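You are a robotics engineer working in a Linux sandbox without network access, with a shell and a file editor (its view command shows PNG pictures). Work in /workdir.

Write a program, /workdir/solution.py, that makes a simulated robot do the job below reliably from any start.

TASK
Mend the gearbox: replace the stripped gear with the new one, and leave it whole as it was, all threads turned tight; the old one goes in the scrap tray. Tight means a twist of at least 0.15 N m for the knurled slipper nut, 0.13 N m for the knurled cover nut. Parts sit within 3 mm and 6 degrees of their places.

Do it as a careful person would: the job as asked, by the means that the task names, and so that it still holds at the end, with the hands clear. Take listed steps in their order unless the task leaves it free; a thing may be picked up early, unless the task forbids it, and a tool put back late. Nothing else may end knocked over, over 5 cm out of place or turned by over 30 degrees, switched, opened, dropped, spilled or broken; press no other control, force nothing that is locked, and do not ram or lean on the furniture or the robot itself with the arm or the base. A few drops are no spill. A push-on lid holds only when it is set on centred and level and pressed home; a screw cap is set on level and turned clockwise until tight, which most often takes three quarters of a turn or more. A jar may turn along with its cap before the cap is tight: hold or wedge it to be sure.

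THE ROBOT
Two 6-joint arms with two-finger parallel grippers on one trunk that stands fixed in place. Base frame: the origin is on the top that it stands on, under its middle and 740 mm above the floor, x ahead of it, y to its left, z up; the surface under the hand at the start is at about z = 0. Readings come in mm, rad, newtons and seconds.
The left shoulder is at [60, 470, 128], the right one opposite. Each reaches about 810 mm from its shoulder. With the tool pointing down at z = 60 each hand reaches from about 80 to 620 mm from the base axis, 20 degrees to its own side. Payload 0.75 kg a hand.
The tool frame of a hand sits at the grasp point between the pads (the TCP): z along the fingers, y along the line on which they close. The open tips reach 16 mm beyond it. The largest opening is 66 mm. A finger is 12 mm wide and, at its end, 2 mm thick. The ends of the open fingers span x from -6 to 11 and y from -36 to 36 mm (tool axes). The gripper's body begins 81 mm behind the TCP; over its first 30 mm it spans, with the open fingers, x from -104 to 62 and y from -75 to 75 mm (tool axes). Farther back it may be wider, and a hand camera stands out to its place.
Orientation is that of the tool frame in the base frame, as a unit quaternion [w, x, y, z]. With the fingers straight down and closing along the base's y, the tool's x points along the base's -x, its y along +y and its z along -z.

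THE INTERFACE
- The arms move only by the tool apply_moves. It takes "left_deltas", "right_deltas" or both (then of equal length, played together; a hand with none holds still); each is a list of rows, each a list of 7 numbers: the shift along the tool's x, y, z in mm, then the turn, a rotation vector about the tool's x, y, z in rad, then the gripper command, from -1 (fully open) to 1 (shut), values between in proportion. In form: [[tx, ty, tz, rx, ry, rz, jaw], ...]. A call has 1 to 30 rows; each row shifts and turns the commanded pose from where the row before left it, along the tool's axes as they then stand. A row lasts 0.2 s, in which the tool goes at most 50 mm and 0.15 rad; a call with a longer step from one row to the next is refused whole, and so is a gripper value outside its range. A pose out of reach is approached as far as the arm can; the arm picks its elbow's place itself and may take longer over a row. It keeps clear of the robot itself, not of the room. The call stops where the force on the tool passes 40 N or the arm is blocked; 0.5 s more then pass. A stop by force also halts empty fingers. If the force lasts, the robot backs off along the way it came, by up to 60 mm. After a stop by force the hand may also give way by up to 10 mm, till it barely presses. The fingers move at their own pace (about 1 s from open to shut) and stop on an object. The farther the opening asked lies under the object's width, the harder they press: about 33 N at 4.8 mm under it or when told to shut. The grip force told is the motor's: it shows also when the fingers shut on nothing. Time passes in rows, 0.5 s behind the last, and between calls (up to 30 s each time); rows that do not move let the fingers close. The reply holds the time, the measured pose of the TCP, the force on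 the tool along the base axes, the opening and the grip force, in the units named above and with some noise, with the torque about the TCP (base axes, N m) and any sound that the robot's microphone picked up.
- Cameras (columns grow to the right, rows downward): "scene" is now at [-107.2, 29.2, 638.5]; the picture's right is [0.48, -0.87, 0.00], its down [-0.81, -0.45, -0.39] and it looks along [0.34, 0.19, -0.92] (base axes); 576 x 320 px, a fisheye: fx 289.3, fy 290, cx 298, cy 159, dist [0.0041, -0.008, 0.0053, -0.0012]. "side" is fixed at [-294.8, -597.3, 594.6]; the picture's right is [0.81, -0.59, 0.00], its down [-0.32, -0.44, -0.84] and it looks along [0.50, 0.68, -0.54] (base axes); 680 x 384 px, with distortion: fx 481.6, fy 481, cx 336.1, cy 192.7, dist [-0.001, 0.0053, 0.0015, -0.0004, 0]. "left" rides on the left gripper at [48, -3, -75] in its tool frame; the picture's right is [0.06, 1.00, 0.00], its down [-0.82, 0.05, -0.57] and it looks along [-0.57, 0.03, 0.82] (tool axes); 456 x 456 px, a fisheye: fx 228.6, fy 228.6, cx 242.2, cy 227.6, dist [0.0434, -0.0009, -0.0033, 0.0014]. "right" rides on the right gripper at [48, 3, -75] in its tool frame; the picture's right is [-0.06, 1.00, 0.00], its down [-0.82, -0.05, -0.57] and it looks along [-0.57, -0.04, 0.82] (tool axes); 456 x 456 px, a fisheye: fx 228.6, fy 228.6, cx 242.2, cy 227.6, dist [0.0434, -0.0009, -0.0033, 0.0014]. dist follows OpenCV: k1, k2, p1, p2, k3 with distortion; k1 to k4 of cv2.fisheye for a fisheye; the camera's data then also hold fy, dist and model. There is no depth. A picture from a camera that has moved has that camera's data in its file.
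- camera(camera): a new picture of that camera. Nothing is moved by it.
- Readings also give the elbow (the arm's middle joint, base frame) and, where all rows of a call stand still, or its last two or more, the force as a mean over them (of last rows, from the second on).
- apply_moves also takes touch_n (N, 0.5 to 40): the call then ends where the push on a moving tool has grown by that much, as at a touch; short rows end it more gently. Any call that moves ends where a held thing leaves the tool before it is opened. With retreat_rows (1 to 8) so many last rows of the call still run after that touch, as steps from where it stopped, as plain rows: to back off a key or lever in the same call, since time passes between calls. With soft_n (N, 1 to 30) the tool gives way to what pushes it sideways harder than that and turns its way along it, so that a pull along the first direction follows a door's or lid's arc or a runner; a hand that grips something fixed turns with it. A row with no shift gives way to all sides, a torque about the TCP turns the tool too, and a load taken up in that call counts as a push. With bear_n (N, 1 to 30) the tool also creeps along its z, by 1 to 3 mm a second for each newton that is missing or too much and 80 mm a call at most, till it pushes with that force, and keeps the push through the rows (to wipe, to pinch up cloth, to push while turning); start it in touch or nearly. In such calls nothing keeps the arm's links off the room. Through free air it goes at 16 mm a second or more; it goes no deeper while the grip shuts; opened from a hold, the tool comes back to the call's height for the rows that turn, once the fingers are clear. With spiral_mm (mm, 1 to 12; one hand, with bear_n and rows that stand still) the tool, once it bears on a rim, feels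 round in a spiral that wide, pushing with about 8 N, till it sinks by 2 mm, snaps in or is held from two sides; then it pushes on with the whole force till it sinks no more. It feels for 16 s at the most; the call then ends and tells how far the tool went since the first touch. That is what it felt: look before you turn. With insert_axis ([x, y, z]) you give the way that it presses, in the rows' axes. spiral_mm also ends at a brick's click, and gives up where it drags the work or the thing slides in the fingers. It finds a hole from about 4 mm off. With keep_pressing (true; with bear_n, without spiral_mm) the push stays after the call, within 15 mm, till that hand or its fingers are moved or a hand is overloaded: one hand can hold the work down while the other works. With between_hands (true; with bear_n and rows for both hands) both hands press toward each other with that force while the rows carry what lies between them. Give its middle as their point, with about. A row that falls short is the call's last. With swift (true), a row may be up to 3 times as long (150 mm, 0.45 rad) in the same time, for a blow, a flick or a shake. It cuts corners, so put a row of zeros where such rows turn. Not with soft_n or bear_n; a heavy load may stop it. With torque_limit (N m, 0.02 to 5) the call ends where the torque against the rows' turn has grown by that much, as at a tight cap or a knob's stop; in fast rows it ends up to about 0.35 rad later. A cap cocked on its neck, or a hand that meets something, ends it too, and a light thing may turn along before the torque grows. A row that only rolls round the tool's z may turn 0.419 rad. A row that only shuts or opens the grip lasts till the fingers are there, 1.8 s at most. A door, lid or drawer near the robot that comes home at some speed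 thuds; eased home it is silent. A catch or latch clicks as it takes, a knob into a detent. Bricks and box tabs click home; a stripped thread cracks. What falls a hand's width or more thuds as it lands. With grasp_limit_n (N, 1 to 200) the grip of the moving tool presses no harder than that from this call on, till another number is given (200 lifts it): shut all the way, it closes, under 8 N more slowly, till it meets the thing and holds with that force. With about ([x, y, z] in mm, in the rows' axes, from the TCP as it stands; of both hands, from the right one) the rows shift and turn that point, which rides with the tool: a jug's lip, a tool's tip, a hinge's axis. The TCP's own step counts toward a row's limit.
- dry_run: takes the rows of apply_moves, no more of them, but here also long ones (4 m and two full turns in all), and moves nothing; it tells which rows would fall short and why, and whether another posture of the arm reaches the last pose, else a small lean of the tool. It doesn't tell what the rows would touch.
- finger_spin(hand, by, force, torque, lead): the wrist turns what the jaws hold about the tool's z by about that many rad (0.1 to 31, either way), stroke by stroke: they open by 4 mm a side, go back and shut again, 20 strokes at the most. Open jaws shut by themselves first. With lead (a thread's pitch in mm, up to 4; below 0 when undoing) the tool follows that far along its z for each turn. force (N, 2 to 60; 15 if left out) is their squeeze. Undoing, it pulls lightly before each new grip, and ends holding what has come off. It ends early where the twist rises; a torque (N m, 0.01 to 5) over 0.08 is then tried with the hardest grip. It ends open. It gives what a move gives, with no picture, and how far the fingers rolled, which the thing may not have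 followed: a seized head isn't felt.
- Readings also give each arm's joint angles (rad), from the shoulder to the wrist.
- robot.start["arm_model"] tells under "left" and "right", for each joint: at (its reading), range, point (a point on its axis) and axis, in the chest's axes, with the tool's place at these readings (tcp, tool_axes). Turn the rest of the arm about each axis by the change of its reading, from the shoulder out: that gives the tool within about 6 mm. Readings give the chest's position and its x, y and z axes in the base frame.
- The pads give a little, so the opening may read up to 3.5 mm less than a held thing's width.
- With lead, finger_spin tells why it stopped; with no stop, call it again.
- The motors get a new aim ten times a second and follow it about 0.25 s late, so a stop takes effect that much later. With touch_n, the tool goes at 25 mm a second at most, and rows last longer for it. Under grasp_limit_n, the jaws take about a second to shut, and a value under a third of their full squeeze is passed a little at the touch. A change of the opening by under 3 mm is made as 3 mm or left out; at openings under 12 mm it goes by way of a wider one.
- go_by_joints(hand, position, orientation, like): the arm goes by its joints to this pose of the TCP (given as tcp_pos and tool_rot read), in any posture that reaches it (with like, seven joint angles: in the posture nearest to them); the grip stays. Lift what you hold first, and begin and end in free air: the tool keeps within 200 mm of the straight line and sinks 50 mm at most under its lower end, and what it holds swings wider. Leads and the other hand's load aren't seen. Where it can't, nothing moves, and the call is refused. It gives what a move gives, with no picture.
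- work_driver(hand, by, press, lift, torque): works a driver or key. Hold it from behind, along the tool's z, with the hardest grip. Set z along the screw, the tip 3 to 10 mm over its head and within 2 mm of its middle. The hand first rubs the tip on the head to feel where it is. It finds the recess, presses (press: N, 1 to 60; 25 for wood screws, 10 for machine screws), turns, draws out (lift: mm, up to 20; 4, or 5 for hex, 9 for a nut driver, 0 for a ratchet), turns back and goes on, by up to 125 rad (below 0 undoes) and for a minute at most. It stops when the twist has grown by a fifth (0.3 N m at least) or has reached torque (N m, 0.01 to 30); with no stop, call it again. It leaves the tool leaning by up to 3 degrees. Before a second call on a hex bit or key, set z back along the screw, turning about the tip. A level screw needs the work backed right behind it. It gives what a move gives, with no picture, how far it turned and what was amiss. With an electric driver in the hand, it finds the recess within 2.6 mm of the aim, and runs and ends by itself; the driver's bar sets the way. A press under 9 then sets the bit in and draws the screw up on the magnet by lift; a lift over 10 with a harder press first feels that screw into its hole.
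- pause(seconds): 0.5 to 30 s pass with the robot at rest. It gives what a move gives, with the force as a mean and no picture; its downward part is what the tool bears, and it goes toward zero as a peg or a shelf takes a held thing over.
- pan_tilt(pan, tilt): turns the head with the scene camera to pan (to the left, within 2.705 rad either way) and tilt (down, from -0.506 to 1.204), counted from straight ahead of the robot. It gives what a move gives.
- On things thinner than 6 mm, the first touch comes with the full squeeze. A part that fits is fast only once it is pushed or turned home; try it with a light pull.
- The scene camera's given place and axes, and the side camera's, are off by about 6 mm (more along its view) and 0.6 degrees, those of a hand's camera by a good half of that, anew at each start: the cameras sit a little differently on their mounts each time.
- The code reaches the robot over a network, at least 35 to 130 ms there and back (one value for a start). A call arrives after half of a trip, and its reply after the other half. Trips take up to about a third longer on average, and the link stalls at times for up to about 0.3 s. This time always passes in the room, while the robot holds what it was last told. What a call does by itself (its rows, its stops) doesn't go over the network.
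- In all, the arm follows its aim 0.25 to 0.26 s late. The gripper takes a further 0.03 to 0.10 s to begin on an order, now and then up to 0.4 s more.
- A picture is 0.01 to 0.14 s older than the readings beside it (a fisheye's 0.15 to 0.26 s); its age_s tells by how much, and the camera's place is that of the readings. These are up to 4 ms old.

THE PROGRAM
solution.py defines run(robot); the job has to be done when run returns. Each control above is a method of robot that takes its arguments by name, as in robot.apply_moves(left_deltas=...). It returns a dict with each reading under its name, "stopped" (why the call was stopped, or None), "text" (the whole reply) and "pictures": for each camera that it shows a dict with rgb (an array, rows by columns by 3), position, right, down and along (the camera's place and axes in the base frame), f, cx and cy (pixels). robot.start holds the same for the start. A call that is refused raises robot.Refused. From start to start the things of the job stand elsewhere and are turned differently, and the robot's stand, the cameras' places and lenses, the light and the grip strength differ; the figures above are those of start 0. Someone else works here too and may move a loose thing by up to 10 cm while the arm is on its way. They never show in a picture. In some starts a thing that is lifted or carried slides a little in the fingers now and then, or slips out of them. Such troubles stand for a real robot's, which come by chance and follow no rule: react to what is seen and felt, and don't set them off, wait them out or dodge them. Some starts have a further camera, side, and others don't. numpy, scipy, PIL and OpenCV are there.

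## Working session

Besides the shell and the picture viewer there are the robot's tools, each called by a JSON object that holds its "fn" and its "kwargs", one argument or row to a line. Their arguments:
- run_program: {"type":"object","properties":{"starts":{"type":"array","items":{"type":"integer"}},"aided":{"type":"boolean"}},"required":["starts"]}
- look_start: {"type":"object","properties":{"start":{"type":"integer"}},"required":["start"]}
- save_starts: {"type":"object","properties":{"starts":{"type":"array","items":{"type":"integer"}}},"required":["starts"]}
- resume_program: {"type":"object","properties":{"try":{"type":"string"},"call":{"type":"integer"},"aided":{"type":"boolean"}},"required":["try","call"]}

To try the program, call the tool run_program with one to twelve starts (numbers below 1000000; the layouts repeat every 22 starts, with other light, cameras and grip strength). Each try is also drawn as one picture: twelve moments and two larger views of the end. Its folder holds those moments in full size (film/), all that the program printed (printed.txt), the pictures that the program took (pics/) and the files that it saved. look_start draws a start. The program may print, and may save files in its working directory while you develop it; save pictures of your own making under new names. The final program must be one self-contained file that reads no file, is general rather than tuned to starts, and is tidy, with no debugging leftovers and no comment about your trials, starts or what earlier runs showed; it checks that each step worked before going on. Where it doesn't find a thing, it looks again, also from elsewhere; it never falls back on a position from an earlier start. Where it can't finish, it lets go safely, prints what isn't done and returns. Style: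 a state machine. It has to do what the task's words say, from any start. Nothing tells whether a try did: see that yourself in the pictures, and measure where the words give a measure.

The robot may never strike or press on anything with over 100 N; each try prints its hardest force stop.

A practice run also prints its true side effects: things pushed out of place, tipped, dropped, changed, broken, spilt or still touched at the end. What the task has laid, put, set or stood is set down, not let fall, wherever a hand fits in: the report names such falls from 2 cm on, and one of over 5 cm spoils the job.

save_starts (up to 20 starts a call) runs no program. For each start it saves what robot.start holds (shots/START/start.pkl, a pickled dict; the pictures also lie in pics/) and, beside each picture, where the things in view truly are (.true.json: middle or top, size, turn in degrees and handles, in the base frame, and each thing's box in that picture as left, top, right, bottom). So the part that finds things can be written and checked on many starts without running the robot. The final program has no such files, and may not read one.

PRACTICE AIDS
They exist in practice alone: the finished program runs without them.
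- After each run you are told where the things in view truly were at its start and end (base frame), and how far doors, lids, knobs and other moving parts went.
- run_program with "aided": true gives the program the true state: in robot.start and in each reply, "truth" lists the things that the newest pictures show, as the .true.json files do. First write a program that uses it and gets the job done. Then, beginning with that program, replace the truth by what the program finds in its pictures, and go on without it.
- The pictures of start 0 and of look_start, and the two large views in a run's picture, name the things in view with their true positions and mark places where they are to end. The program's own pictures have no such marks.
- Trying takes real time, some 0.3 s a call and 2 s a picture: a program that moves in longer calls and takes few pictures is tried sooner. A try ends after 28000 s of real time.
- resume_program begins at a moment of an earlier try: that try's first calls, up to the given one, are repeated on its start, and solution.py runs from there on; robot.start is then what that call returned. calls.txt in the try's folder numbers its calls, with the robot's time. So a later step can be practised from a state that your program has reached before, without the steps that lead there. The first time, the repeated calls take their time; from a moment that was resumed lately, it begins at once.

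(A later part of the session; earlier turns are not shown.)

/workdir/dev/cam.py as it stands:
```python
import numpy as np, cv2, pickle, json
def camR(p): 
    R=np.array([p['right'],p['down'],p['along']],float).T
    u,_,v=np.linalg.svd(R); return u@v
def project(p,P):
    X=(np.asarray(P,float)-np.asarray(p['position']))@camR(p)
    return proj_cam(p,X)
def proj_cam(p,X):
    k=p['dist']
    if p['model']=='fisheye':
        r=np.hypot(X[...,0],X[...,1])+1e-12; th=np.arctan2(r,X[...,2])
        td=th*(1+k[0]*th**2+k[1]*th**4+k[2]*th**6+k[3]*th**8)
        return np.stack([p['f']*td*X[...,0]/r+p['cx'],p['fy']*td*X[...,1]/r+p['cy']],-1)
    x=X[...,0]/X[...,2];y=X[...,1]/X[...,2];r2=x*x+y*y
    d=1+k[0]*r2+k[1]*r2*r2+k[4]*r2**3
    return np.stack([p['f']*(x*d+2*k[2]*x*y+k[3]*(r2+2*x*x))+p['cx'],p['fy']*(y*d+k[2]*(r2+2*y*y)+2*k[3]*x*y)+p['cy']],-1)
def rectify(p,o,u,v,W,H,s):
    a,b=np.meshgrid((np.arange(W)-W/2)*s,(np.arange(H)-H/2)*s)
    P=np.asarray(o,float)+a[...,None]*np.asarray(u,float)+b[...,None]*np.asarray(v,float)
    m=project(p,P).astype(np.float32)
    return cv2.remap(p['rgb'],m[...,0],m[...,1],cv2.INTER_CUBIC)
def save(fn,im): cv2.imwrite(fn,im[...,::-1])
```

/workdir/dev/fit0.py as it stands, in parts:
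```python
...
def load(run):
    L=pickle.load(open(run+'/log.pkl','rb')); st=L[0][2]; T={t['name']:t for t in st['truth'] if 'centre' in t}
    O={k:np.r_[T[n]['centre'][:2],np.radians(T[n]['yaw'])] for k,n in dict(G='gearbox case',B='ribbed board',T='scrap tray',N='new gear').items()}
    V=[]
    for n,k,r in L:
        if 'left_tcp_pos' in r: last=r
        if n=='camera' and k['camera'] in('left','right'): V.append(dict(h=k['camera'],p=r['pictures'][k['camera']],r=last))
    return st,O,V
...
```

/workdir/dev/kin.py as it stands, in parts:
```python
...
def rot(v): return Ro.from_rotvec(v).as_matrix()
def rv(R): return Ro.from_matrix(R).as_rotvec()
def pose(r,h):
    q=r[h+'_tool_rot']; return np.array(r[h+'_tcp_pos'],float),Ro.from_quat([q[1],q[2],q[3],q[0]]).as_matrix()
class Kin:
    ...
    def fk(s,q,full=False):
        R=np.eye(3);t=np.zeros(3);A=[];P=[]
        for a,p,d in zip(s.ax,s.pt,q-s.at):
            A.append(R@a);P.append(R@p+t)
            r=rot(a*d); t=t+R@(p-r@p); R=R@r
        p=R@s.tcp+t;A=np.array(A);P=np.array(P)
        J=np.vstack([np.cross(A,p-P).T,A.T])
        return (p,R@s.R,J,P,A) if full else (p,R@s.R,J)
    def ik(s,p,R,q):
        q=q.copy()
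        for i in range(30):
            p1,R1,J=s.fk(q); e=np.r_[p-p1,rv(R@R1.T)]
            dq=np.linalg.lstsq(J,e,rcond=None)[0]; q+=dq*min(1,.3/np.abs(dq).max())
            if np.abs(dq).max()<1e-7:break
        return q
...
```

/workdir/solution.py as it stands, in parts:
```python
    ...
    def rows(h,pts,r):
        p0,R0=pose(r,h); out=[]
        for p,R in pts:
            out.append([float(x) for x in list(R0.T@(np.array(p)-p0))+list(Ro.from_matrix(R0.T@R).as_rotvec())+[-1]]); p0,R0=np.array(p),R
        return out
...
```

```bash
cd /workdir/dev; cat > em0.py <<'E'
from fit0 import *
np.set_printoptions(linewidth=200,suppress=True,precision=2)
D,runs=pickle.load(open('/tmp/ba0.pkl','rb'))
def grav(K,q):
    p,R,J,P,A=K.fk(q,True)
    pts=[(P[1]+P[2])/2,P[2]*.7+P[4]*.3,P[2]*.25+P[4]*.75,P[4]+R[:,2]*40,P[4]+R[:,2]*100]; ms=[.79,.32,.41,.12,.6]
    first=[1,2,3,4,5]
    t=np.zeros(6)
    for j in range(6):
        for x,m,f in zip(pts,ms,first):
            if f>=j: t[j]+=A[j]@np.cross((x-P[j])/1000,[0,0,-9.81*m])
    return t
for st,O,V in runs:
  for h in ('left','right'):
    K=Kin(st,h); vs=[v for v in V if v['h']==h]
    for v in vs:
        v['q']=K.q(v['r']); v['g']=grav(K,v['q']); p,R=pose(v['r'],h); v['tc']=R.T@(v['p']['position']-p); v['Rc']=R.T@camR(v['p'])
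        v['L']=np.linalg.cholesky(np.linalg.inv(np.linalg.inv(v['H']/9+np.eye(6)*1e-4)+np.diag([.2**2]*3+[.1**2]*3))).T
    tc=np.mean([v['tc'] for v in vs],0); Rc=Ro.from_matrix([v['Rc'] for v in vs]).mean().as_matrix()
    def errs(x,m):
        E=[]
        for v in vs:
            q=v['q']+x[:6]*.01*m[0]+x[6:12]*v['g']*.003*m[1]
            p,R,J=K.fk(q); 
            p=p+x[18:21]*m[2]+R@x[21:24]*m[3]; R=rot(x[24:27]*.01*m[4])@R@rot(x[27:30]*.01*m[5])
            C=p+R@(tc+x[12:15]); Rr=R@Rc@rot(x[15:18]*.01)
            E.append(np.r_[C-v['C'],rv(v['R'].T@Rr)*100])
        return np.array(E)
    print('==',h,tc,rv(Rc))
    for name,m in (('offs',[1,0,0,0,0,0]),('offs+g',[1,1,0,0,0,0]),('offs+g+base',[1,1,1,0,0,0]),('worldrot',[0,0,1,0,1,0]),('toolrot',[0,0,1,0,0,1]),('both',[0,0,1,0,1,1]),('all',[1,1,1,1,1,1])):
        sig=np.r_[[5]*6,[5]*6,[2.5]*3,[.5]*3,[5]*6,[5]*6]
        f=lambda x:np.r_[np.concatenate([v['L']@e for v,e in zip(vs,errs(x,m))]),x/sig]
        o=least_squares(f,np.zeros(30),loss='soft_l1',max_nfev=12); E=errs(o.x,m)
        print(f'{name:12s} cost {o.cost:6.1f} med',np.median(abs(E),0),'q',o.x[:6]*.573,'g',o.x[6:12],'cam',o.x[12:15],o.x[15:18]*.573,'b',o.x[18:21],o.x[24:30]*.573)
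E
time python3 em0.py
```

```text
== left [ 47.65  -2.63 -74.73] [-0.49 -0.46  1.46]
offs         cost   26.5 med [0.37 0.2  0.17 0.16 0.13 0.06] q [ 0.89  0.59 -0.67 -2.08  0.42  0.25] g [-0.  0.  0.  0.  0. -0.] cam [ 1.83  1.36 -1.98] [-0.14  0.11  0.05] b [0. 0. 0.] [0. 0. 0. 0. 0. 0.]
offs+g       cost   23.9 med [0.24 0.25 0.13 0.13 0.14 0.07] q [ 0.88  0.96 -0.97 -2.09  0.57  0.25] g [-0.   -0.23  0.22  1.01 -0.67 -0.  ] cam [ 2.14  1.77 -2.21] [-0.19  0.   -0.02] b [0. 0. 0.] [0. 0. 0. 0. 0. 0.]
offs+g+base  cost   21.5 med [0.34 0.15 0.14 0.08 0.11 0.07] q [ 0.83  0.61 -0.78 -2.13  0.47  0.21] g [ 0.   -0.08  0.62  3.46  0.36 -0.  ] cam [ 2.13  2.15 -0.75] [-0.18 -0.08 -0.09] b [-0.06 -1.87  2.02] [0. 0. 0. 0. 0. 0.]
worldrot     cost  129.6 med [0.84 0.33 0.67 0.21 0.2  0.18] q [0. 0. 0. 0. 0. 0.] g [0. 0. 0. 0. 0. 0.] cam [ 2.    1.64 -4.11] [-0.21  0.04 -0.2 ] b [ 1.66 -1.76 -2.24] [ 1.23 -1.84 -1.07  0.    0.    0.  ]
toolrot      cost  242.5 med [1.04 1.1  0.65 0.83 0.75 0.53] q [0. 0. 0. 0. 0. 0.] g [0. 0. 0. 0. 0. 0.] cam [ 3.51 -0.21 -5.69] [-0.   -0.    0.01] b [ 4.13  0.02 -3.79] [ 0.    0.   -0.   -1.08 -1.75  1.14]
both         cost  128.7 med [0.84 0.34 0.67 0.24 0.17 0.17] q [0. 0. 0. 0. 0. 0.] g [0. 0. 0. 0. 0. 0.] cam [ 1.77  1.7  -4.36] [-0.    0.03 -0.  ] b [ 1.7  -1.81 -2.29] [ 1.25 -1.83 -1.47  0.09 -0.23 -0.59]
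all          cost   21.3 med [0.27 0.23 0.14 0.09 0.09 0.07] q [ 0.86  0.61 -0.59 -2.12  0.5   0.05] g [-0.   -0.06  0.1   0.52  0.08 -0.  ] cam [ 0.88  0.92 -0.92] [-0.02  0.02 -0.01] b [ 0.13 -1.42  0.58] [ 0.06  0.05  0.14  0.12 -0.22 -0.05]
== right [ 47.84   2.45 -74.49] [-0.47 -0.5   1.57]
offs         cost   76.8 med [1.59 0.66 0.48 0.67 0.23 0.17] q [-1.07 -0.46  0.22  3.73  0.07 -1.21] g [ 0.  0.  0. -0. -0.  0.] cam [ 1.88 -1.55 -2.67] [0.   1.54 0.29] b [0. 0. 0.] [0. 0. 0. 0. 0. 0.]
offs+g       cost   57.3 med [0.96 0.81 0.21 0.36 0.1  0.16] q [-1.12 -1.64  1.12  3.77 -0.51 -1.3 ] g [-0.    0.7  -0.33  1.89 -0.67 -0.  ] cam [ 1.4  -0.01 -2.36] [0.14 1.21 0.09] b [0. 0. 0.] [0. 0. 0. 0. 0. 0.]
offs+g+base  cost   48.3 med [0.8  0.69 0.32 0.34 0.13 0.19] q [-1.19 -0.97  0.53  3.74 -0.61 -1.25] g [-0.    0.39  0.02  0.7  -0.18 -0.  ] cam [ 1.09  0.2  -1.97] [ 0.15  1.2  -0.06] b [-1.78 -2.32  1.05] [0. 0. 0. 0. 0. 0.]
worldrot     cost  218.0 med [0.4  0.5  0.64 0.34 0.25 0.37] q [0. 0. 0. 0. 0. 0.] g [0. 0. 0. 0. 0. 0.] cam [ 1.42 -1.25 -4.42] [ 0.07  2.76 -2.61] b [-5.37 -1.88  0.29] [ 2.07  3.7  -2.86  0.    0.    0.  ]
toolrot      cost  461.9 med [1.89 3.21 1.87 1.63 1.2  1.19] q [0. 0. 0. 0. 0. 0.] g [0. 0. 0. 0. 0. 0.] cam [-4.07 -2.98 -3.68] [-0.25  0.09  0.25] b [-12.2    3.     3.13] [-0.   -0.    0.   -2.86  3.24 -0.49]
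both         cost  197.8 med [0.58 0.54 0.65 0.43 0.16 0.41] q [0. 0. 0. 0. 0. 0.] g [0. 0. 0. 0. 0. 0.] cam [ 1.1   2.83 -4.65] [-0.    0.06 -0.01] b [-5.62 -1.87  0.  ] [ 1.97  3.83 -4.55 -0.81  0.07 -5.38]
all          cost   70.3 med [1.12 0.75 0.2  0.47 0.23 0.16] q [-0.78 -0.69 -0.03  2.79  0.38 -0.44] g [-0.    0.23 -0.    0.06  0.01 -0.  ] cam [ 0.61  0.29 -0.41] [ 0.12  0.71 -0.07] b [-0.94 -0.51  0.29] [ 0.76  0.84  0.21 -0.55  0.01 -0.44]
== left [ 47.6   -2.86 -74.68] [-0.49 -0.46  1.46]
offs         cost   61.0 med [0.65 0.76 0.35 0.34 0.18 0.17] q [-0.46  0.76 -0.87 -0.47  2.01 -4.25] g [ 0. -0. -0.  0. -0.  0.] cam [ 0.74  3.48 -1.88] [ 0.57 -0.38 -0.54] b [0. 0. 0.] [0. 0. 0. 0. 0. 0.]
offs+g       cost   71.3 med [1.03 0.45 0.23 0.37 0.36 0.3 ] q [-0.52 -0.82 -0.16 -0.48  1.28 -2.54] g [0.   0.97 0.25 0.01 0.08 0.  ] cam [-0.12  2.42 -1.17] [ 0.87 -0.85  1.28] b [0. 0. 0.] [0. 0. 0. 0. 0. 0.]
offs+g+base  cost   37.1 med [0.3  0.33 0.16 0.19 0.1  0.1 ] q [-0.28 -0.19 -0.18 -0.09  1.35 -2.83] g [-0.    0.51  0.33  0.19  0.05  0.  ] cam [ 1.28  2.55 -1.64] [ 0.48 -0.78  0.82] b [3.74 0.5  1.29] [0. 0. 0. 0. 0. 0.]
worldrot     cost  138.8 med [0.72 0.33 0.63 0.46 0.24 0.2 ] q [0. 0. 0. 0. 0. 0.] g [0. 0. 0. 0. 0. 0.] cam [ 1.87  5.25 -3.49] [ 0.5  -1.81  2.82] b [ 4.2   4.12 -1.85] [ 1.11  0.51 -0.39  0.    0.    0.  ]
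toolrot      cost  148.0 med [1.03 0.66 0.72 0.68 0.45 0.32] q [0. 0. 0. 0. 0. 0.] g [0. 0. 0. 0. 0. 0.] cam [ 1.06  0.43 -3.03] [ 0.01  0.01 -0.34] b [ 3.14  6.65 -1.86] [ 0.   -0.   -0.   -1.22  1.21  3.98]
both         cost  123.8 med [0.71 0.33 0.61 0.43 0.22 0.21] q [0. 0. 0. 0. 0. 0.] g [0. 0. 0. 0. 0. 0.] cam [ 2.63  2.86 -1.92] [-0.01 -0.07  0.5 ] b [ 4.2   3.86 -0.76] [ 1.24  0.49 -0.21  0.24  0.52  3.09]
all          cost   30.7 med [0.29 0.33 0.1  0.21 0.1  0.1 ] q [-0.48 -0.1  -0.21  0.02  1.29 -1.4 ] g [-0.    0.41  0.25  0.02  0.08 -0.  ] cam [ 0.95  1.   -0.74] [ 0.13 -0.16  0.34] b [2.91 0.27 0.69] [ 0.29 -0.1  -0.99  0.41  0.32  1.41]
== right [ 48.06   2.44 -74.45] [-0.47 -0.5   1.57]
offs         cost   76.3 med [0.81 0.34 0.29 0.48 0.25 0.2 ] q [-0.65 -0.05 -0.    2.08  0.37  2.51] g [ 0. -0. -0. -0. -0.  0.] cam [-1.95 -0.6   3.1 ] [-0.12  0.05  1.3 ] b [0. 0. 0.] [0. 0. 0. 0. 0. 0.]
offs+g       cost   66.6 med [0.4  0.38 0.24 0.42 0.19 0.24] q [-0.65 -0.84  0.03  2.09 -0.07  2.43] g [ 0.    0.41  0.9   0.1  -0.37 -0.  ] cam [-2.31  0.25  3.03] [-0.05 -0.18  1.19] b [0. 0. 0.] [0. 0. 0. 0. 0. 0.]
offs+g+base  cost   64.2 med [0.38 0.41 0.28 0.38 0.21 0.23] q [-0.59 -0.86  0.07  2.16  0.02  2.52] g [ 0.    0.41  0.64  0.04 -0.34 -0.  ] cam [-2.22  0.41  2.07] [-0.07 -0.2   1.15] b [ 0.68 -0.4  -1.64] [0. 0. 0. 0. 0. 0.]
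worldrot     cost  160.2 med [0.25 0.3  0.57 0.39 0.25 0.42] q [0. 0. 0. 0. 0. 0.] g [0. 0. 0. 0. 0. 0.] cam [-2.55  2.03  0.27] [ 0.03 -1.3   2.48] b [-2.8  -1.54 -1.85] [ 0.79  1.98 -1.46  0.    0.    0.  ]
toolrot      cost  273.7 med [2.19 1.69 0.63 1.01 0.8  1.26] q [0. 0. 0. 0. 0. 0.] g [0. 0. 0. 0. 0. 0.] cam [-4.99 -1.16 -0.51] [-0.03 -0.02  0.04] b [-6.31  0.01 -2.82] [ 0.    0.    0.   -1.35  1.68  4.32]
both         cost  147.9 med [0.34 0.3  0.53 0.41 0.27 0.46] q [0. 0. 0. 0. 0. 0.] g [0. 0. 0. 0. 0. 0.] cam [-2.3   0.41  0.78] [-0.03  0.01 -0.47] b [-2.74 -1.59 -1.39] [ 0.88  2.01 -0.84 -0.6   0.04  3.8 ]
all          cost   55.9 med [0.53 0.42 0.28 0.21 0.11 0.27] q [-0.44 -1.67  0.4   1.94  0.35  1.49] g [-0.    0.8   0.65  3.85 -0.86 -0.  ] cam [-0.35  0.07  0.28] [-0.   -0.    0.01] b [ 1.75  1.88 -3.49] [ 0.37  0.07 -0.74 -0.42 -0.05  1.49]
== left [ 47.6   -2.51 -74.79] [-0.49 -0.46  1.46]
offs         cost   79.6 med [0.57 0.56 0.63 0.24 0.17 0.13] q [-0.02  0.19 -0.55 -0.14  0.76 -2.21] g [-0. -0.  0.  0.  0. -0.] cam [-1.99 -0.69 -0.69] [-0.15 -0.16 -0.02] b [0. 0. 0.] [0. 0. 0. 0. 0. 0.]
offs+g       cost   78.1 med [0.48 0.55 0.61 0.23 0.16 0.14] q [-0.03 -0.13 -0.63 -0.17  0.74 -2.72] g [0.   0.15 0.24 2.02 3.26 0.  ] cam [-1.97 -1.39  0.21] [-0.1   0.16 -0.4 ] b [0. 0. 0.] [0. 0. 0. 0. 0. 0.]
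offs+g+base  cost   70.4 med [0.32 0.5  0.5  0.25 0.15 0.18] q [ 0.07 -1.24 -0.11 -0.16  0.79 -2.06] g [-0.    0.53 -0.09  1.94  3.51  0.  ] cam [-1.4  -2.04 -2.08] [-0.04 -0.02  0.18] b [ 2.18  0.32 -6.22] [0. 0. 0. 0. 0. 0.]
worldrot     cost   96.7 med [0.36 0.4  0.39 0.31 0.25 0.15] q [0. 0. 0. 0. 0. 0.] g [0. 0. 0. 0. 0. 0.] cam [-1.   -1.51 -2.99] [-0.53 -0.72  1.55] b [-0.    2.67 -1.72] [-0.12  0.36 -0.6   0.    0.    0.  ]
toolrot      cost   90.8 med [0.29 0.45 0.41 0.26 0.2  0.1 ] q [0. 0. 0. 0. 0. 0.] g [0. 0. 0. 0. 0. 0.] cam [-2.25 -2.06 -3.38] [-0.05 -0.04  0.01] b [-0.45  2.31 -1.71] [ 0.   -0.   -0.   -0.26 -0.06  2.22]
both         cost   88.1 med [0.36 0.4  0.4  0.3  0.26 0.11] q [0. 0. 0. 0. 0. 0.] g [0. 0. 0. 0. 0. 0.] cam [-1.45 -2.31 -3.38] [-0.05 -0.04  0.02] b [ 0.31  2.72 -1.72] [-0.4   0.37  0.29 -0.58 -0.47  2.55]
all          cost   74.4 med [0.41 0.51 0.55 0.21 0.14 0.21] q [ 0.02 -0.14 -0.44 -0.18  0.82 -0.82] g [-0.    0.15 -0.04  0.3   0.67  0.  ] cam [-0.89 -0.75 -0.52] [-0.1  -0.07  0.03] b [ 0.57  0.5  -1.24] [-0.27  0.09 -0.58 -0.16 -0.21  0.82]
== right [ 47.57   2.57 -74.36] [-0.47 -0.5   1.58]
offs         cost   27.1 med [0.3  0.39 0.16 0.14 0.06 0.1 ] q [-0.63  0.39 -0.64  1.33  1.3  -1.26] g [-0.  0. -0. -0.  0.  0.] cam [-4.43 -1.63  6.12] [ 0.04 -0.03 -0.02] b [0. 0. 0.] [0. 0. 0. 0. 0. 0.]
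offs+g       cost  102.8 med [0.65 0.86 0.35 0.12 0.07 0.11] q [-0.9   0.64 -0.14  1.33  0.46 -1.01] g [ 0.    0.11 -0.2  -0.07 -0.1  -0.  ] cam [-1.29 -1.25  0.97] [ 0.13  0.27 -0.53] b [0. 0. 0.] [0. 0. 0. 0. 0. 0.]
offs+g+base  cost   89.6 med [0.75 0.86 0.31 0.14 0.06 0.1 ] q [-0.77  0.6  -0.16  1.33  0.48 -0.92] g [ 0.    0.11 -0.25 -0.07 -0.1  -0.  ] cam [-1.27 -1.1   0.87] [ 0.16  0.2  -0.52] b [ 0.78 -0.86 -0.64] [0. 0. 0. 0. 0. 0.]
worldrot     cost  157.9 med [0.4  0.46 0.33 0.16 0.17 0.53] q [0. 0. 0. 0. 0. 0.] g [0. 0. 0. 0. 0. 0.] cam [-4.68 -0.54  4.82] [ 0.36 -0.08 -0.69] b [-0.97 -3.08 -0.83] [0.78 1.21 0.19 0.   0.   0.  ]
toolrot      cost  175.9 med [0.82 1.02 0.27 0.36 0.38 0.57] q [0. 0. 0. 0. 0. 0.] g [0. 0. 0. 0. 0. 0.] cam [-5.73 -2.16  6.05] [-0.   -0.02 -0.  ] b [-2.74 -1.68  0.24] [-0.   -0.   -0.   -0.39  1.47 -0.62]
both         cost  154.8 med [0.45 0.41 0.35 0.25 0.14 0.54] q [0. 0. 0. 0. 0. 0.] g [0. 0. 0. 0. 0. 0.] cam [-4.37 -0.26  4.93] [-0.01 -0.   -0.01] b [-1.14 -3.48 -1.01] [ 0.98  1.12 -0.19  0.66  0.5  -0.87]
all          cost   59.1 med [0.52 0.73 0.25 0.14 0.09 0.08] q [-0.56  0.6  -0.21  1.21  0.61 -0.35] g [-0.    0.06 -0.29 -0.08 -0.09 -0.  ] cam [-1.11 -0.74  0.96] [-0.13 -0.14 -0.24] b [ 0.61 -0.72 -0.7 ] [ 0.22  0.22  0.41  0.01  0.09 -0.35]
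real	0m49.783s
user	0m49.885s
sys	0m0.076s
```

```bash
cd /workdir; (cat dev/kin.py; cat <<'E'
import pickle
LOG=[]
def down(yaw): return Ro.from_euler('z',yaw).as_matrix()@np.diag([-1.,1,-1])
def run(robot):
    st={'r':robot.start}; LOG.append(('start',{},robot.start))
    T={t['name']:t for t in robot.start['truth'] if 'centre' in t}
    H=('left','right'); S=dict(left=1,right=-1)
    cmd={h:list(pose(robot.start,h)) for h in H}; K={h:Kin(robot.start,h) for h in H}
    def call(n,**k):
        r=getattr(robot,n)(**k)
        if r.get('stopped') or 'out of reach' in r['text']: print(n,r['stopped'],r['text'])
        LOG.append((n,k,r))
        if 'left_tcp_pos' in r: st['r']=r
        return r
    def go(tg,jaw=-1,still=0,step=35):
        n=1
        for h,(p,R) in tg.items():
            n=int(max(n,np.ceil(np.linalg.norm(np.array(p)-cmd[h][0])/step),np.ceil(np.linalg.norm(rv(cmd[h][1].T@R))/0.14)))
        k={}
        for h,(p,R) in tg.items():
            p0,R0=cmd[h]; d=np.array(p)-p0; v=rv(R0.T@R); rows=[];Rc=R0
            for i in range(n):
                rows.append(list(Rc.T@d/n)+list(v/n)+[jaw]); Rc=Rc@rot(v/n)
            rows+=[[0]*6+[jaw]]*still
            k[h+'_deltas']=[[float(x) for x in w] for w in rows]; cmd[h]=[np.array(p,float),R]
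        return call('apply_moves',**k)
    G=np.array(T['gearbox case']['centre'])
    for pi,P in enumerate(([200,200,190],[330,330,60],[200,90,190])):
        if pi==1:
            go({h:([P[0]-100,P[1]*S[h],190],down(0)) for h in H}); go({h:([P[0]-100,P[1]*S[h],80],down(0)) for h in H})
            for j in (-1,-.33,.33,1):
                go(cmd,jaw=j); call('pause',seconds=.5)
                for h in H: call('camera',camera=h)
            go({h:([P[0]-100,P[1]*S[h],190],down(0)) for h in H})
            continue
        go({h:([P[0],P[1]*S[h],P[2]],down(0)) for h in H},still=2)
        q={h:K[h].ik(*cmd[h],K[h].q(st['r'])) for h in H}
        for s in [1]*7+[-1]*10+[1]*7:
            for h in H: q[h]=q[h]+s*.004*np.array([1,1,-1,1,1,1])
            go({h:K[h].fk(q[h])[:2] for h in H},still=2)
    y=np.radians(T['gearbox case']['yaw']); ex=np.array([np.cos(y),np.sin(y),0]); g=np.r_[G[:2],0]
    go({'right':([200,-250,200],down(0))})
    go({'left':(g-ex*105+[10,0,190],down(-1.4))},jaw=1)
    go({'left':(g-ex*105+[10,0,55],down(-1.4))},jaw=1)
    for i in range(7):
        r=go({'left':(cmd['left'][0]+ex*8,down(-1.4))},jaw=1,still=3); print(cmd['left'][0].round(1),r['left_tcp_pos'],r['left_mean force'])
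    call('camera',camera='left')
    go({'left':(g-ex*105+[10,0,55],down(-1.4))},jaw=1)
    go({'left':(g-ex*105+[10,0,190],down(-1.4))},jaw=1)
    r=call('camera',camera='left'); print([t for t in r['truth'] if t['name']=='gearbox case'])
    pickle.dump(LOG,open('log.pkl','wb'))
E
) > solution.py
```

```text
(no output)
```

{"fn": "run_program", "kwargs": {
  "starts": [0,1,3,15,22,23,25,37],
  "aided": true
}}

```text
start 0: the program ran to its end; ended at 91 s after 83 calls; force stops 0; side effects: none; picture: runs/006_start0/film.png
truly, at the start (base frame, mm): gearbox case middle [175.0, 26.0, 65.0], turned -102.0 degrees; new gear middle [114.0, 275.0, 12.0], turned -89.0 degrees; clutch cover middle [170.0, 5.0, 102.0], turned -102.0 degrees; knurled cover nut middle [163.0, -32.0, 105.0], turned -102.0 degrees; scrap tray top [100.0, -227.0, 4.0], turned -106.0 degrees; leaflet middle [379.0, 0.0, 133.0], turned -91.0 degrees; ribbed board middle [115.0, 227.0, 7.0], turned -89.0 degrees; scrap tray middle [100.0, -227.0, 14.0], turned -106.0 degrees; sensor plug middle [234.0, 485.0, 6.0], turned 90.0 degrees; sensor lead middle [338.0, 506.0, 3.0]
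truly, at the end (base frame, mm): gearbox case middle [175.0, 18.0, 65.0], turned -103.0 degrees; new gear middle [114.0, 275.0, 12.0], turned -89.0 degrees; clutch cover middle [170.0, -3.0, 102.0], turned -103.0 degrees; knurled cover nut middle [162.0, -39.0, 105.0], turned -103.0 degrees; scrap tray top [100.0, -227.0, 4.0], turned -106.0 degrees; scrap tray middle [100.0, -227.0, 14.0], turned -106.0 degrees; ribbed board middle [115.0, 227.0, 7.0], turned -89.0 degrees; leaflet middle [379.0, 0.0, 133.0], turned -91.0 degrees; sensor plug middle [234.0, 485.0, 6.0], turned 90.0 degrees; sensor plug middle [234.0, 527.0, 6.0], turned 90.0 degrees; sensor lead middle [338.0, 506.0, 3.0]
[205.2 120.9  55. ] [204.3, 123.1, 54.7] [-2.55, 7.52, -0.42]
[203.5 113.1  55. ] [203.3, 115.7, 55.3] [-2.68, 7.91, -0.75]
[201.8 105.2  55. ] [202.7, 110.1, 55.6] [-3.51, 11.68, 1.1]
[200.2  97.4  55. ] [202.7, 110.1, 55.8] [-6.36, 24.64, 8.23]
[198.5  89.6  55. ] [205.4, 105.5, 56.5] [-5.75, 28.02, 10.48]
[196.9  81.8  55. ] [210.0, 99.1, 57.6] [-3.83, 29.55, 11.34]
[195.2  73.9  55. ] [216.5, 87.4, 58.3] [2.46, 17.65, 7.32]
[{'name': 'gearbox case', 'centre': [175.0, 18.0, 65.0], 'size': [174.0, 100.0, 131.0], 'yaw': -103.0, 'tilt': 0, 'foot_top_z': [0.0, 131.0]}]

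start 1: the program ran to its end; ended at 94 s after 83 calls; force stops 0; side effects: none; picture: runs/006_start1/film.png
truly, at the start (base frame, mm): gearbox case middle [201.0, 67.0, 65.0], turned -101.0 degrees; new gear middle [121.0, 309.0, 12.0], turned -76.0 degrees; clutch cover middle [197.0, 45.0, 102.0], turned -101.0 degrees; knurled cover nut middle [190.0, 9.0, 105.0], turned -101.0 degrees; scrap tray top [180.0, -191.0, 4.0], turned -65.0 degrees; leaflet middle [396.0, 21.0, 133.0], turned -95.0 degrees; scrap tray middle [180.0, -191.0, 14.0], turned -65.0 degrees; ribbed board middle [133.0, 262.0, 7.0], turned -76.0 degrees; sensor plug middle [285.0, 535.0, 6.0], turned 90.0 degrees
truly, at the end (base frame, mm): gearbox case middle [202.0, 56.0, 65.0], turned -103.0 degrees; new gear middle [121.0, 309.0, 12.0], turned -76.0 degrees; clutch cover middle [197.0, 35.0, 102.0], turned -103.0 degrees; knurled cover nut middle [189.0, -1.0, 105.0], turned -103.0 degrees; scrap tray top [180.0, -191.0, 4.0], turned -65.0 degrees; scrap tray middle [180.0, -191.0, 14.0], turned -65.0 degrees; ribbed board middle [133.0, 262.0, 7.0], turned -76.0 degrees; leaflet middle [396.0, 21.0, 133.0], turned -95.0 degrees; sensor plug middle [285.0, 535.0, 6.0], turned 90.0 degrees; sensor plug middle [285.0, 577.0, 6.0], turned 90.0 degrees
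[229.5 162.2  55. ] [229.4, 165.4, 56.3] [-3.22, 6.78, -0.76]
[228.  154.4  55. ] [228.0, 157.2, 55.0] [-3.52, 6.94, -0.95]
[226.5 146.5  55. ] [226.7, 148.7, 54.7] [-2.9, 7.04, -1.07]
[224.9 138.7  55. ] [227.1, 148.4, 55.0] [-5.69, 16.64, 4.17]
[223.4 130.8  55. ] [227.8, 147.7, 55.7] [-9.26, 28.94, 13.51]
[221.9 123.   55. ] [232.0, 140.0, 56.1] [-5.24, 25.82, 10.45]
[220.3 115.1  55. ] [236.1, 134.3, 56.6] [-3.68, 28.5, 11.58]
[{'name': 'gearbox case', 'centre': [202.0, 56.0, 65.0], 'size': [174.0, 100.0, 131.0], 'yaw': -103.0, 'tilt': 0, 'foot_top_z': [0.0, 131.0]}]

start 3: the program ran to its end; ended at 96 s after 83 calls; force stops 1, the hardest at 40 N; side effects: none; picture: runs/006_start3/film.png
truly, at the start (base frame, mm): gearbox case middle [182.0, 32.0, 65.0], turned -101.0 degrees; new gear middle [115.0, 300.0, 12.0], turned -89.0 degrees; clutch cover middle [178.0, 10.0, 102.0], turned -101.0 degrees; knurled cover nut middle [171.0, -26.0, 105.0], turned -101.0 degrees; scrap tray top [135.0, -229.0, 4.0], turned -112.0 degrees; leaflet middle [361.0, -29.0, 133.0], turned -89.0 degrees; scrap tray middle [135.0, -229.0, 14.0], turned -112.0 degrees; ribbed board middle [116.0, 252.0, 7.0], turned -89.0 degrees
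truly, at the end (base frame, mm): gearbox case middle [183.0, 30.0, 65.0], turned -101.0 degrees; new gear middle [115.0, 300.0, 12.0], turned -89.0 degrees; clutch cover middle [178.0, 8.0, 102.0], turned -101.0 degrees; knurled cover nut middle [171.0, -28.0, 105.0], turned -101.0 degrees; scrap tray top [135.0, -229.0, 4.0], turned -112.0 degrees; scrap tray middle [135.0, -229.0, 14.0], turned -112.0 degrees; ribbed board middle [116.0, 252.0, 7.0], turned -89.0 degrees; leaflet middle [361.0, -29.0, 133.0], turned -89.0 degrees; sensor plug middle [235.0, 485.0, 6.0], turned 90.0 degrees; sensor plug middle [235.0, 527.0, 6.0], turned 90.0 degrees; sensor lead middle [338.0, 506.0, 3.0]
[210.5 127.2  55. ] [211.0, 131.3, 57.6] [-2.67, 6.32, 0.14]
[209.  119.4  55. ] [209.3, 121.7, 57.7] [-2.44, 6.97, -0.54]
[207.5 111.5  55. ] [208.0, 115.0, 57.6] [-2.46, 9.5, 0.62]
[205.9 103.7  55. ] [208.1, 115.0, 57.8] [-6.97, 23.44, 10.53]
apply_moves stopped in row 3 (left hand): the force on the tool passed its limit at 40 N (the readings are from after the stop); the commanded pose is now the measured one time: 89.9
left_tcp_pos: [213.7, 116.0, 58.0]
left_tool_rot: [-0.011, 0.642, 0.766, 0.011]
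left_force: [3.8, -5.0, 4.8]
left_mean force: [-8.53, 30.31, 17.91]
left_torque: [0.19, 0.14, -0.02]
left_finger_gap: 9.7
left_finger_force: 0.0
left_joint angles: [1.166, 0.244, 0.0, 1.84, -0.009, 1.089, -0.225]
left_elbow: [110.9, 350.1, 405.0]
right_tcp_pos: [199.6, -248.2, 198.1]
right_tool_rot: [-0.001, 0.001, 1.0, 0.0]
right_force: [1.0, 1.2, 0.5]
right_mean force: [3.72, 3.65, 0.44]
right_torque: [-0.07, 0.13, 0.01]
right_finger_gap: 65.5
right_finger_force: 0.0
right_joint angles: [1.009, -0.312, 0.0, 1.997, 0.002, 1.459, 1.009]
right_elbow: [41.0, -500.0, 432.1]
left joints allow a turn about the tool's z of: [2.793, -3.142]
chest position: [0.1, -0.1, 127.9]
chest axes: [[1.0, 0.0, 0.0], [0.0, 1.0, 0.0], [0.0, 0.0, 1.0]]
head pan, tilt: [0.305, 1.201]
stops so far: 1, the hardest at 40 N
stopped in row 3 (left hand): the force on the tool passed its limit at 40 N (the readings are from after the stop); the commanded pose is now the measured one
[204.4  95.8  55. ] [213.7, 116.0, 58.0] [-8.53, 30.31, 17.91]
[202.9  88.   55. ] [210.5, 114.3, 58.2] [-4.34, 16.14, 3.31]
[201.3  80.1  55. ] [211.6, 112.8, 58.0] [-5.83, 25.36, 7.97]
[{'name': 'gearbox case', 'centre': [183.0, 30.0, 65.0], 'size': [174.0, 100.0, 131.0], 'yaw': -101.0, 'tilt': 0, 'foot_top_z': [0.0, 131.0]}]

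start 15: the program ran to its end; ended at 94 s after 83 calls; force stops 0; side effects: none; picture: runs/006_start15/film.png
truly, at the start (base frame, mm): gearbox case middle [175.0, 32.0, 65.0], turned -100.0 degrees; new gear middle [123.0, 292.0, 12.0], turned -89.0 degrees; clutch cover middle [171.0, 11.0, 102.0], turned -100.0 degrees; knurled cover nut middle [165.0, -26.0, 105.0], turned -100.0 degrees; scrap tray top [181.0, -259.0, 4.0], turned -87.0 degrees; leaflet middle [375.0, -37.0, 133.0], turned -84.0 degrees; scrap tray middle [181.0, -259.0, 14.0], turned -87.0 degrees; ribbed board middle [124.0, 244.0, 7.0], turned -89.0 degrees
truly, at the end (base frame, mm): gearbox case middle [176.0, 11.0, 65.0], turned -104.0 degrees; new gear middle [123.0, 292.0, 12.0], turned -89.0 degrees; clutch cover middle [171.0, -10.0, 102.0], turned -104.0 degrees; knurled cover nut middle [163.0, -46.0, 105.0], turned -104.0 degrees; scrap tray top [181.0, -259.0, 4.0], turned -87.0 degrees; scrap tray middle [181.0, -259.0, 14.0], turned -87.0 degrees; ribbed board middle [124.0, 244.0, 7.0], turned -89.0 degrees; leaflet middle [375.0, -37.0, 133.0], turned -84.0 degrees; sensor plug middle [235.0, 485.0, 6.0], turned 90.0 degrees; sensor plug middle [235.0, 527.0, 6.0], turned 90.0 degrees; sensor lead middle [338.0, 506.0, 3.0]
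[201.8 127.5  55. ] [200.4, 131.2, 54.8] [-2.4, 7.32, 0.21]
[200.5 119.6  55. ] [199.6, 122.1, 55.2] [-2.71, 8.12, -0.69]
[199.1 111.8  55. ] [200.1, 119.5, 55.6] [-4.43, 15.74, 3.82]
[197.7 103.9  55. ] [200.2, 119.6, 55.8] [-7.62, 28.88, 10.6]
[196.3  96.   55. ] [203.8, 111.9, 56.1] [-5.29, 28.41, 10.63]
[194.9  88.1  55. ] [207.0, 104.6, 56.6] [-3.3, 27.79, 9.37]
[193.5  80.3  55. ] [208.0, 96.5, 57.0] [-2.19, 25.67, 7.62]
[{'name': 'gearbox case', 'centre': [176.0, 11.0, 65.0], 'size': [174.0, 100.0, 131.0], 'yaw': -104.0, 'tilt': 0, 'foot_top_z': [0.0, 131.0]}]

start 22: the program ran to its end; ended at 93 s after 83 calls; force stops 0; side effects: none; picture: runs/006_start22/film.png
truly, at the start (base frame, mm): gearbox case middle [175.0, 26.0, 65.0], turned -102.0 degrees; new gear middle [114.0, 275.0, 12.0], turned -89.0 degrees; clutch cover middle [170.0, 4.0, 102.0], turned -102.0 degrees; knurled cover nut middle [163.0, -32.0, 105.0], turned -102.0 degrees; scrap tray top [100.0, -227.0, 4.0], turned -106.0 degrees; leaflet middle [379.0, 0.0, 133.0], turned -91.0 degrees; scrap tray middle [100.0, -227.0, 14.0], turned -106.0 degrees; ribbed board middle [115.0, 227.0, 7.0], turned -89.0 degrees; sensor plug middle [235.0, 485.0, 6.0], turned 90.0 degrees
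truly, at the end (base frame, mm): gearbox case middle [175.0, 22.0, 65.0], turned -103.0 degrees; new gear middle [114.0, 275.0, 12.0], turned -89.0 degrees; clutch cover middle [170.0, 0.0, 102.0], turned -103.0 degrees; knurled cover nut middle [162.0, -36.0, 105.0], turned -103.0 degrees; scrap tray top [100.0, -227.0, 4.0], turned -106.0 degrees; scrap tray middle [100.0, -227.0, 14.0], turned -106.0 degrees; ribbed board middle [115.0, 227.0, 7.0], turned -89.0 degrees; leaflet middle [379.0, 0.0, 133.0], turned -91.0 degrees; sensor plug middle [235.0, 485.0, 6.0], turned 90.0 degrees; sensor plug middle [235.0, 527.0, 6.0], turned 90.0 degrees; sensor lead middle [338.0, 506.0, 3.0]
[205.2 120.9  55. ] [205.3, 122.9, 56.3] [-2.8, 7.67, -0.79]
[203.5 113.1  55. ] [203.8, 115.1, 55.7] [-2.83, 7.71, -0.61]
[201.8 105.2  55. ] [202.9, 109.5, 56.1] [-3.1, 9.83, 0.38]
[200.2  97.4  55. ] [202.9, 109.5, 56.2] [-6.96, 24.45, 8.3]
[198.5  89.6  55. ] [207.7, 103.7, 57.2] [-3.62, 24.46, 10.31]
[196.9  81.8  55. ] [212.9, 96.7, 58.0] [-0.45, 22.4, 9.01]
[195.2  73.9  55. ] [217.9, 87.3, 58.1] [3.23, 16.39, 5.71]
[{'name': 'gearbox case', 'centre': [175.0, 22.0, 65.0], 'size': [174.0, 100.0, 131.0], 'yaw': -103.0, 'tilt': 0, 'foot_top_z': [0.0, 131.0]}]

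start 23: the program ran to its end; ended at 92 s after 83 calls; force stops 0; side effects: none; picture: runs/006_start23/film.png
truly, at the start (base frame, mm): gearbox case middle [201.0, 67.0, 65.0], turned -101.0 degrees; new gear middle [121.0, 309.0, 12.0], turned -76.0 degrees; clutch cover middle [197.0, 45.0, 102.0], turned -101.0 degrees; knurled cover nut middle [190.0, 9.0, 105.0], turned -101.0 degrees; scrap tray top [180.0, -191.0, 4.0], turned -65.0 degrees; leaflet middle [396.0, 21.0, 133.0], turned -95.0 degrees; scrap tray middle [180.0, -191.0, 14.0], turned -65.0 degrees; ribbed board middle [133.0, 262.0, 7.0], turned -76.0 degrees; sensor plug middle [285.0, 535.0, 6.0], turned 90.0 degrees; sensor lead middle [388.0, 556.0, 3.0]; sensor plug middle [285.0, 577.0, 6.0], turned 90.0 degrees
truly, at the end (base frame, mm): gearbox case middle [201.0, 61.0, 65.0], turned -102.0 degrees; new gear middle [121.0, 309.0, 12.0], turned -76.0 degrees; clutch cover middle [197.0, 40.0, 102.0], turned -102.0 degrees; knurled cover nut middle [189.0, 3.0, 105.0], turned -102.0 degrees; scrap tray top [180.0, -191.0, 4.0], turned -65.0 degrees; scrap tray middle [180.0, -191.0, 14.0], turned -65.0 degrees; ribbed board middle [133.0, 262.0, 7.0], turned -76.0 degrees; leaflet middle [396.0, 21.0, 133.0], turned -95.0 degrees; sensor plug middle [285.0, 535.0, 6.0], turned 90.0 degrees; sensor plug middle [285.0, 577.0, 6.0], turned 90.0 degrees
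[229.5 162.2  55. ] [230.2, 165.2, 57.9] [-3.13, 6.84, -0.28]
[228.  154.4  55. ] [229.8, 156.9, 56.7] [-3.71, 7.01, -0.73]
[226.5 146.5  55. ] [226.6, 148.0, 56.7] [-3.53, 7.01, -0.56]
[224.9 138.7  55. ] [227.6, 147.9, 56.5] [-7.01, 18.87, 6.76]
[223.4 130.8  55. ] [229.2, 146.3, 56.6] [-9.14, 29.38, 14.84]
[221.9 123.   55. ] [235.3, 139.8, 56.7] [-5.03, 27.15, 12.13]
[220.3 115.1  55. ] [240.6, 132.8, 57.1] [-0.07, 23.42, 9.57]
[{'name': 'gearbox case', 'centre': [201.0, 61.0, 65.0], 'size': [174.0, 100.0, 131.0], 'yaw': -102.0, 'tilt': 0, 'foot_top_z': [0.0, 131.0]}]

start 25: the program ran to its end; ended at 91 s after 83 calls; force stops 0; side effects: none; picture: runs/006_start25/film.png
truly, at the start (base frame, mm): gearbox case middle [182.0, 32.0, 65.0], turned -101.0 degrees; new gear middle [115.0, 300.0, 12.0], turned -89.0 degrees; clutch cover middle [178.0, 10.0, 102.0], turned -101.0 degrees; knurled cover nut middle [171.0, -26.0, 105.0], turned -101.0 degrees; scrap tray top [135.0, -229.0, 4.0], turned -112.0 degrees; leaflet middle [361.0, -29.0, 133.0], turned -89.0 degrees; scrap tray middle [135.0, -229.0, 14.0], turned -112.0 degrees; ribbed board middle [116.0, 252.0, 7.0], turned -89.0 degrees
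truly, at the end (base frame, mm): gearbox case middle [183.0, 19.0, 65.0], turned -104.0 degrees; new gear middle [115.0, 300.0, 12.0], turned -89.0 degrees; clutch cover middle [178.0, -2.0, 102.0], turned -104.0 degrees; knurled cover nut middle [169.0, -38.0, 105.0], turned -104.0 degrees; scrap tray top [135.0, -229.0, 4.0], turned -112.0 degrees; scrap tray middle [135.0, -229.0, 14.0], turned -112.0 degrees; ribbed board middle [116.0, 252.0, 7.0], turned -89.0 degrees; leaflet middle [361.0, -29.0, 133.0], turned -89.0 degrees; sensor plug middle [234.0, 485.0, 6.0], turned 90.0 degrees; sensor plug middle [234.0, 527.0, 6.0], turned 90.0 degrees; sensor lead middle [338.0, 506.0, 3.0]
[210.5 127.2  55. ] [210.9, 130.4, 56.2] [-2.47, 6.94, -0.06]
[209.  119.4  55. ] [209.8, 121.1, 56.1] [-2.42, 6.19, 0.09]
[207.5 111.5  55. ] [209.5, 115.8, 56.3] [-3.62, 12.39, 1.1]
[205.9 103.7  55. ] [209.6, 115.8, 56.4] [-6.7, 25.07, 9.63]
[204.4  95.8  55. ] [212.5, 110.1, 57.0] [-5.51, 25.67, 8.87]
[202.9  88.   55. ] [215.6, 104.7, 57.9] [-4.05, 26.91, 11.16]
[201.3  80.1  55. ] [218.8, 98.1, 57.7] [-2.43, 27.32, 9.61]
[{'name': 'gearbox case', 'centre': [183.0, 19.0, 65.0], 'size': [174.0, 100.0, 131.0], 'yaw': -104.0, 'tilt': 0, 'foot_top_z': [0.0, 131.0]}]

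start 37: the program ran to its end; ended at 94 s after 83 calls; force stops 1, the hardest at 40 N; side effects: none; picture: runs/006_start37/film.png
truly, at the start (base frame, mm): gearbox case middle [175.0, 32.0, 65.0], turned -100.0 degrees; new gear middle [123.0, 293.0, 12.0], turned -89.0 degrees; clutch cover middle [171.0, 11.0, 102.0], turned -100.0 degrees; knurled cover nut middle [165.0, -26.0, 105.0], turned -100.0 degrees; scrap tray top [181.0, -259.0, 4.0], turned -87.0 degrees; leaflet middle [375.0, -36.0, 133.0], turned -83.0 degrees; scrap tray middle [181.0, -259.0, 14.0], turned -87.0 degrees; ribbed board middle [124.0, 245.0, 7.0], turned -89.0 degrees
truly, at the end (base frame, mm): gearbox case middle [175.0, 27.0, 65.0], turned -101.0 degrees; new gear middle [123.0, 293.0, 12.0], turned -89.0 degrees; clutch cover middle [171.0, 5.0, 102.0], turned -101.0 degrees; knurled cover nut middle [164.0, -31.0, 105.0], turned -101.0 degrees; scrap tray top [181.0, -259.0, 4.0], turned -87.0 degrees; scrap tray middle [181.0, -259.0, 14.0], turned -87.0 degrees; ribbed board middle [124.0, 245.0, 7.0], turned -89.0 degrees; leaflet middle [375.0, -36.0, 133.0], turned -83.0 degrees; sensor plug middle [234.0, 485.0, 6.0], turned 90.0 degrees; sensor plug middle [234.0, 527.0, 6.0], turned 90.0 degrees; sensor lead middle [338.0, 506.0, 3.0]
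[201.8 127.5  55. ] [201.2, 129.7, 57.9] [-2.68, 7.77, -0.34]
[200.5 119.6  55. ] [199.6, 121.0, 56.6] [-2.93, 7.96, -0.74]
[199.1 111.8  55. ] [199.9, 119.0, 57.0] [-4.8, 17.06, 4.06]
[197.7 103.9  55. ] [201.0, 117.3, 57.3] [-6.93, 27.2, 9.95]
apply_moves stopped in row 3 (left hand): the force on the tool passed its limit at 40 N (the readings are from after the stop); the commanded pose is now the measured one time: 88.9
left_tcp_pos: [204.4, 113.9, 57.1]
left_tool_rot: [-0.01, 0.644, 0.765, 0.015]
left_force: [1.6, -2.2, -0.4]
left_mean force: [-9.1, 35.16, 21.64]
left_torque: [-0.04, -0.04, -0.02]
left_finger_gap: 0.0
left_finger_force: 0.0
left_joint angles: [1.196, 0.243, 0.0, 1.845, -0.019, 1.086, -0.195]
left_elbow: [108.1, 349.0, 405.1]
right_tcp_pos: [199.9, -248.2, 200.9]
right_tool_rot: [0.001, 0.002, 1.0, 0.001]
right_force: [1.3, 1.3, 0.9]
right_mean force: [1.82, 4.05, 0.41]
right_torque: [-0.04, 0.09, -0.05]
right_finger_gap: 65.7
right_finger_force: 0.1
right_joint angles: [1.007, -0.316, 0.0, 1.99, 0.0, 1.466, 1.011]
right_elbow: [40.9, -500.8, 432.0]
left joints allow a turn about the tool's z of: [2.793, -3.142]
chest position: [0.0, -0.0, 127.9]
chest axes: [[1.0, 0.0, 0.0], [0.0, 1.0, 0.0], [0.0, 0.0, 1.0]]
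head pan, tilt: [-0.103, 1.201]
stops so far: 1, the hardest at 40 N
stopped in row 3 (left hand): the force on the tool passed its limit at 40 N (the readings are from after the stop); the commanded pose is now the measured one
[196.3  96.   55. ] [204.4, 113.9, 57.1] [-9.1, 35.16, 21.64]
[194.9  88.1  55. ] [204.4, 113.8, 57.4] [-3.88, 15.88, 2.69]
[193.5  80.3  55. ] [204.4, 113.3, 57.7] [-6.03, 27.31, 7.34]
[{'name': 'gearbox case', 'centre': [175.0, 27.0, 65.0], 'size': [174.0, 100.0, 131.0], 'yaw': -101.0, 'tilt': 0, 'foot_top_z': [0.0, 131.0]}]
```

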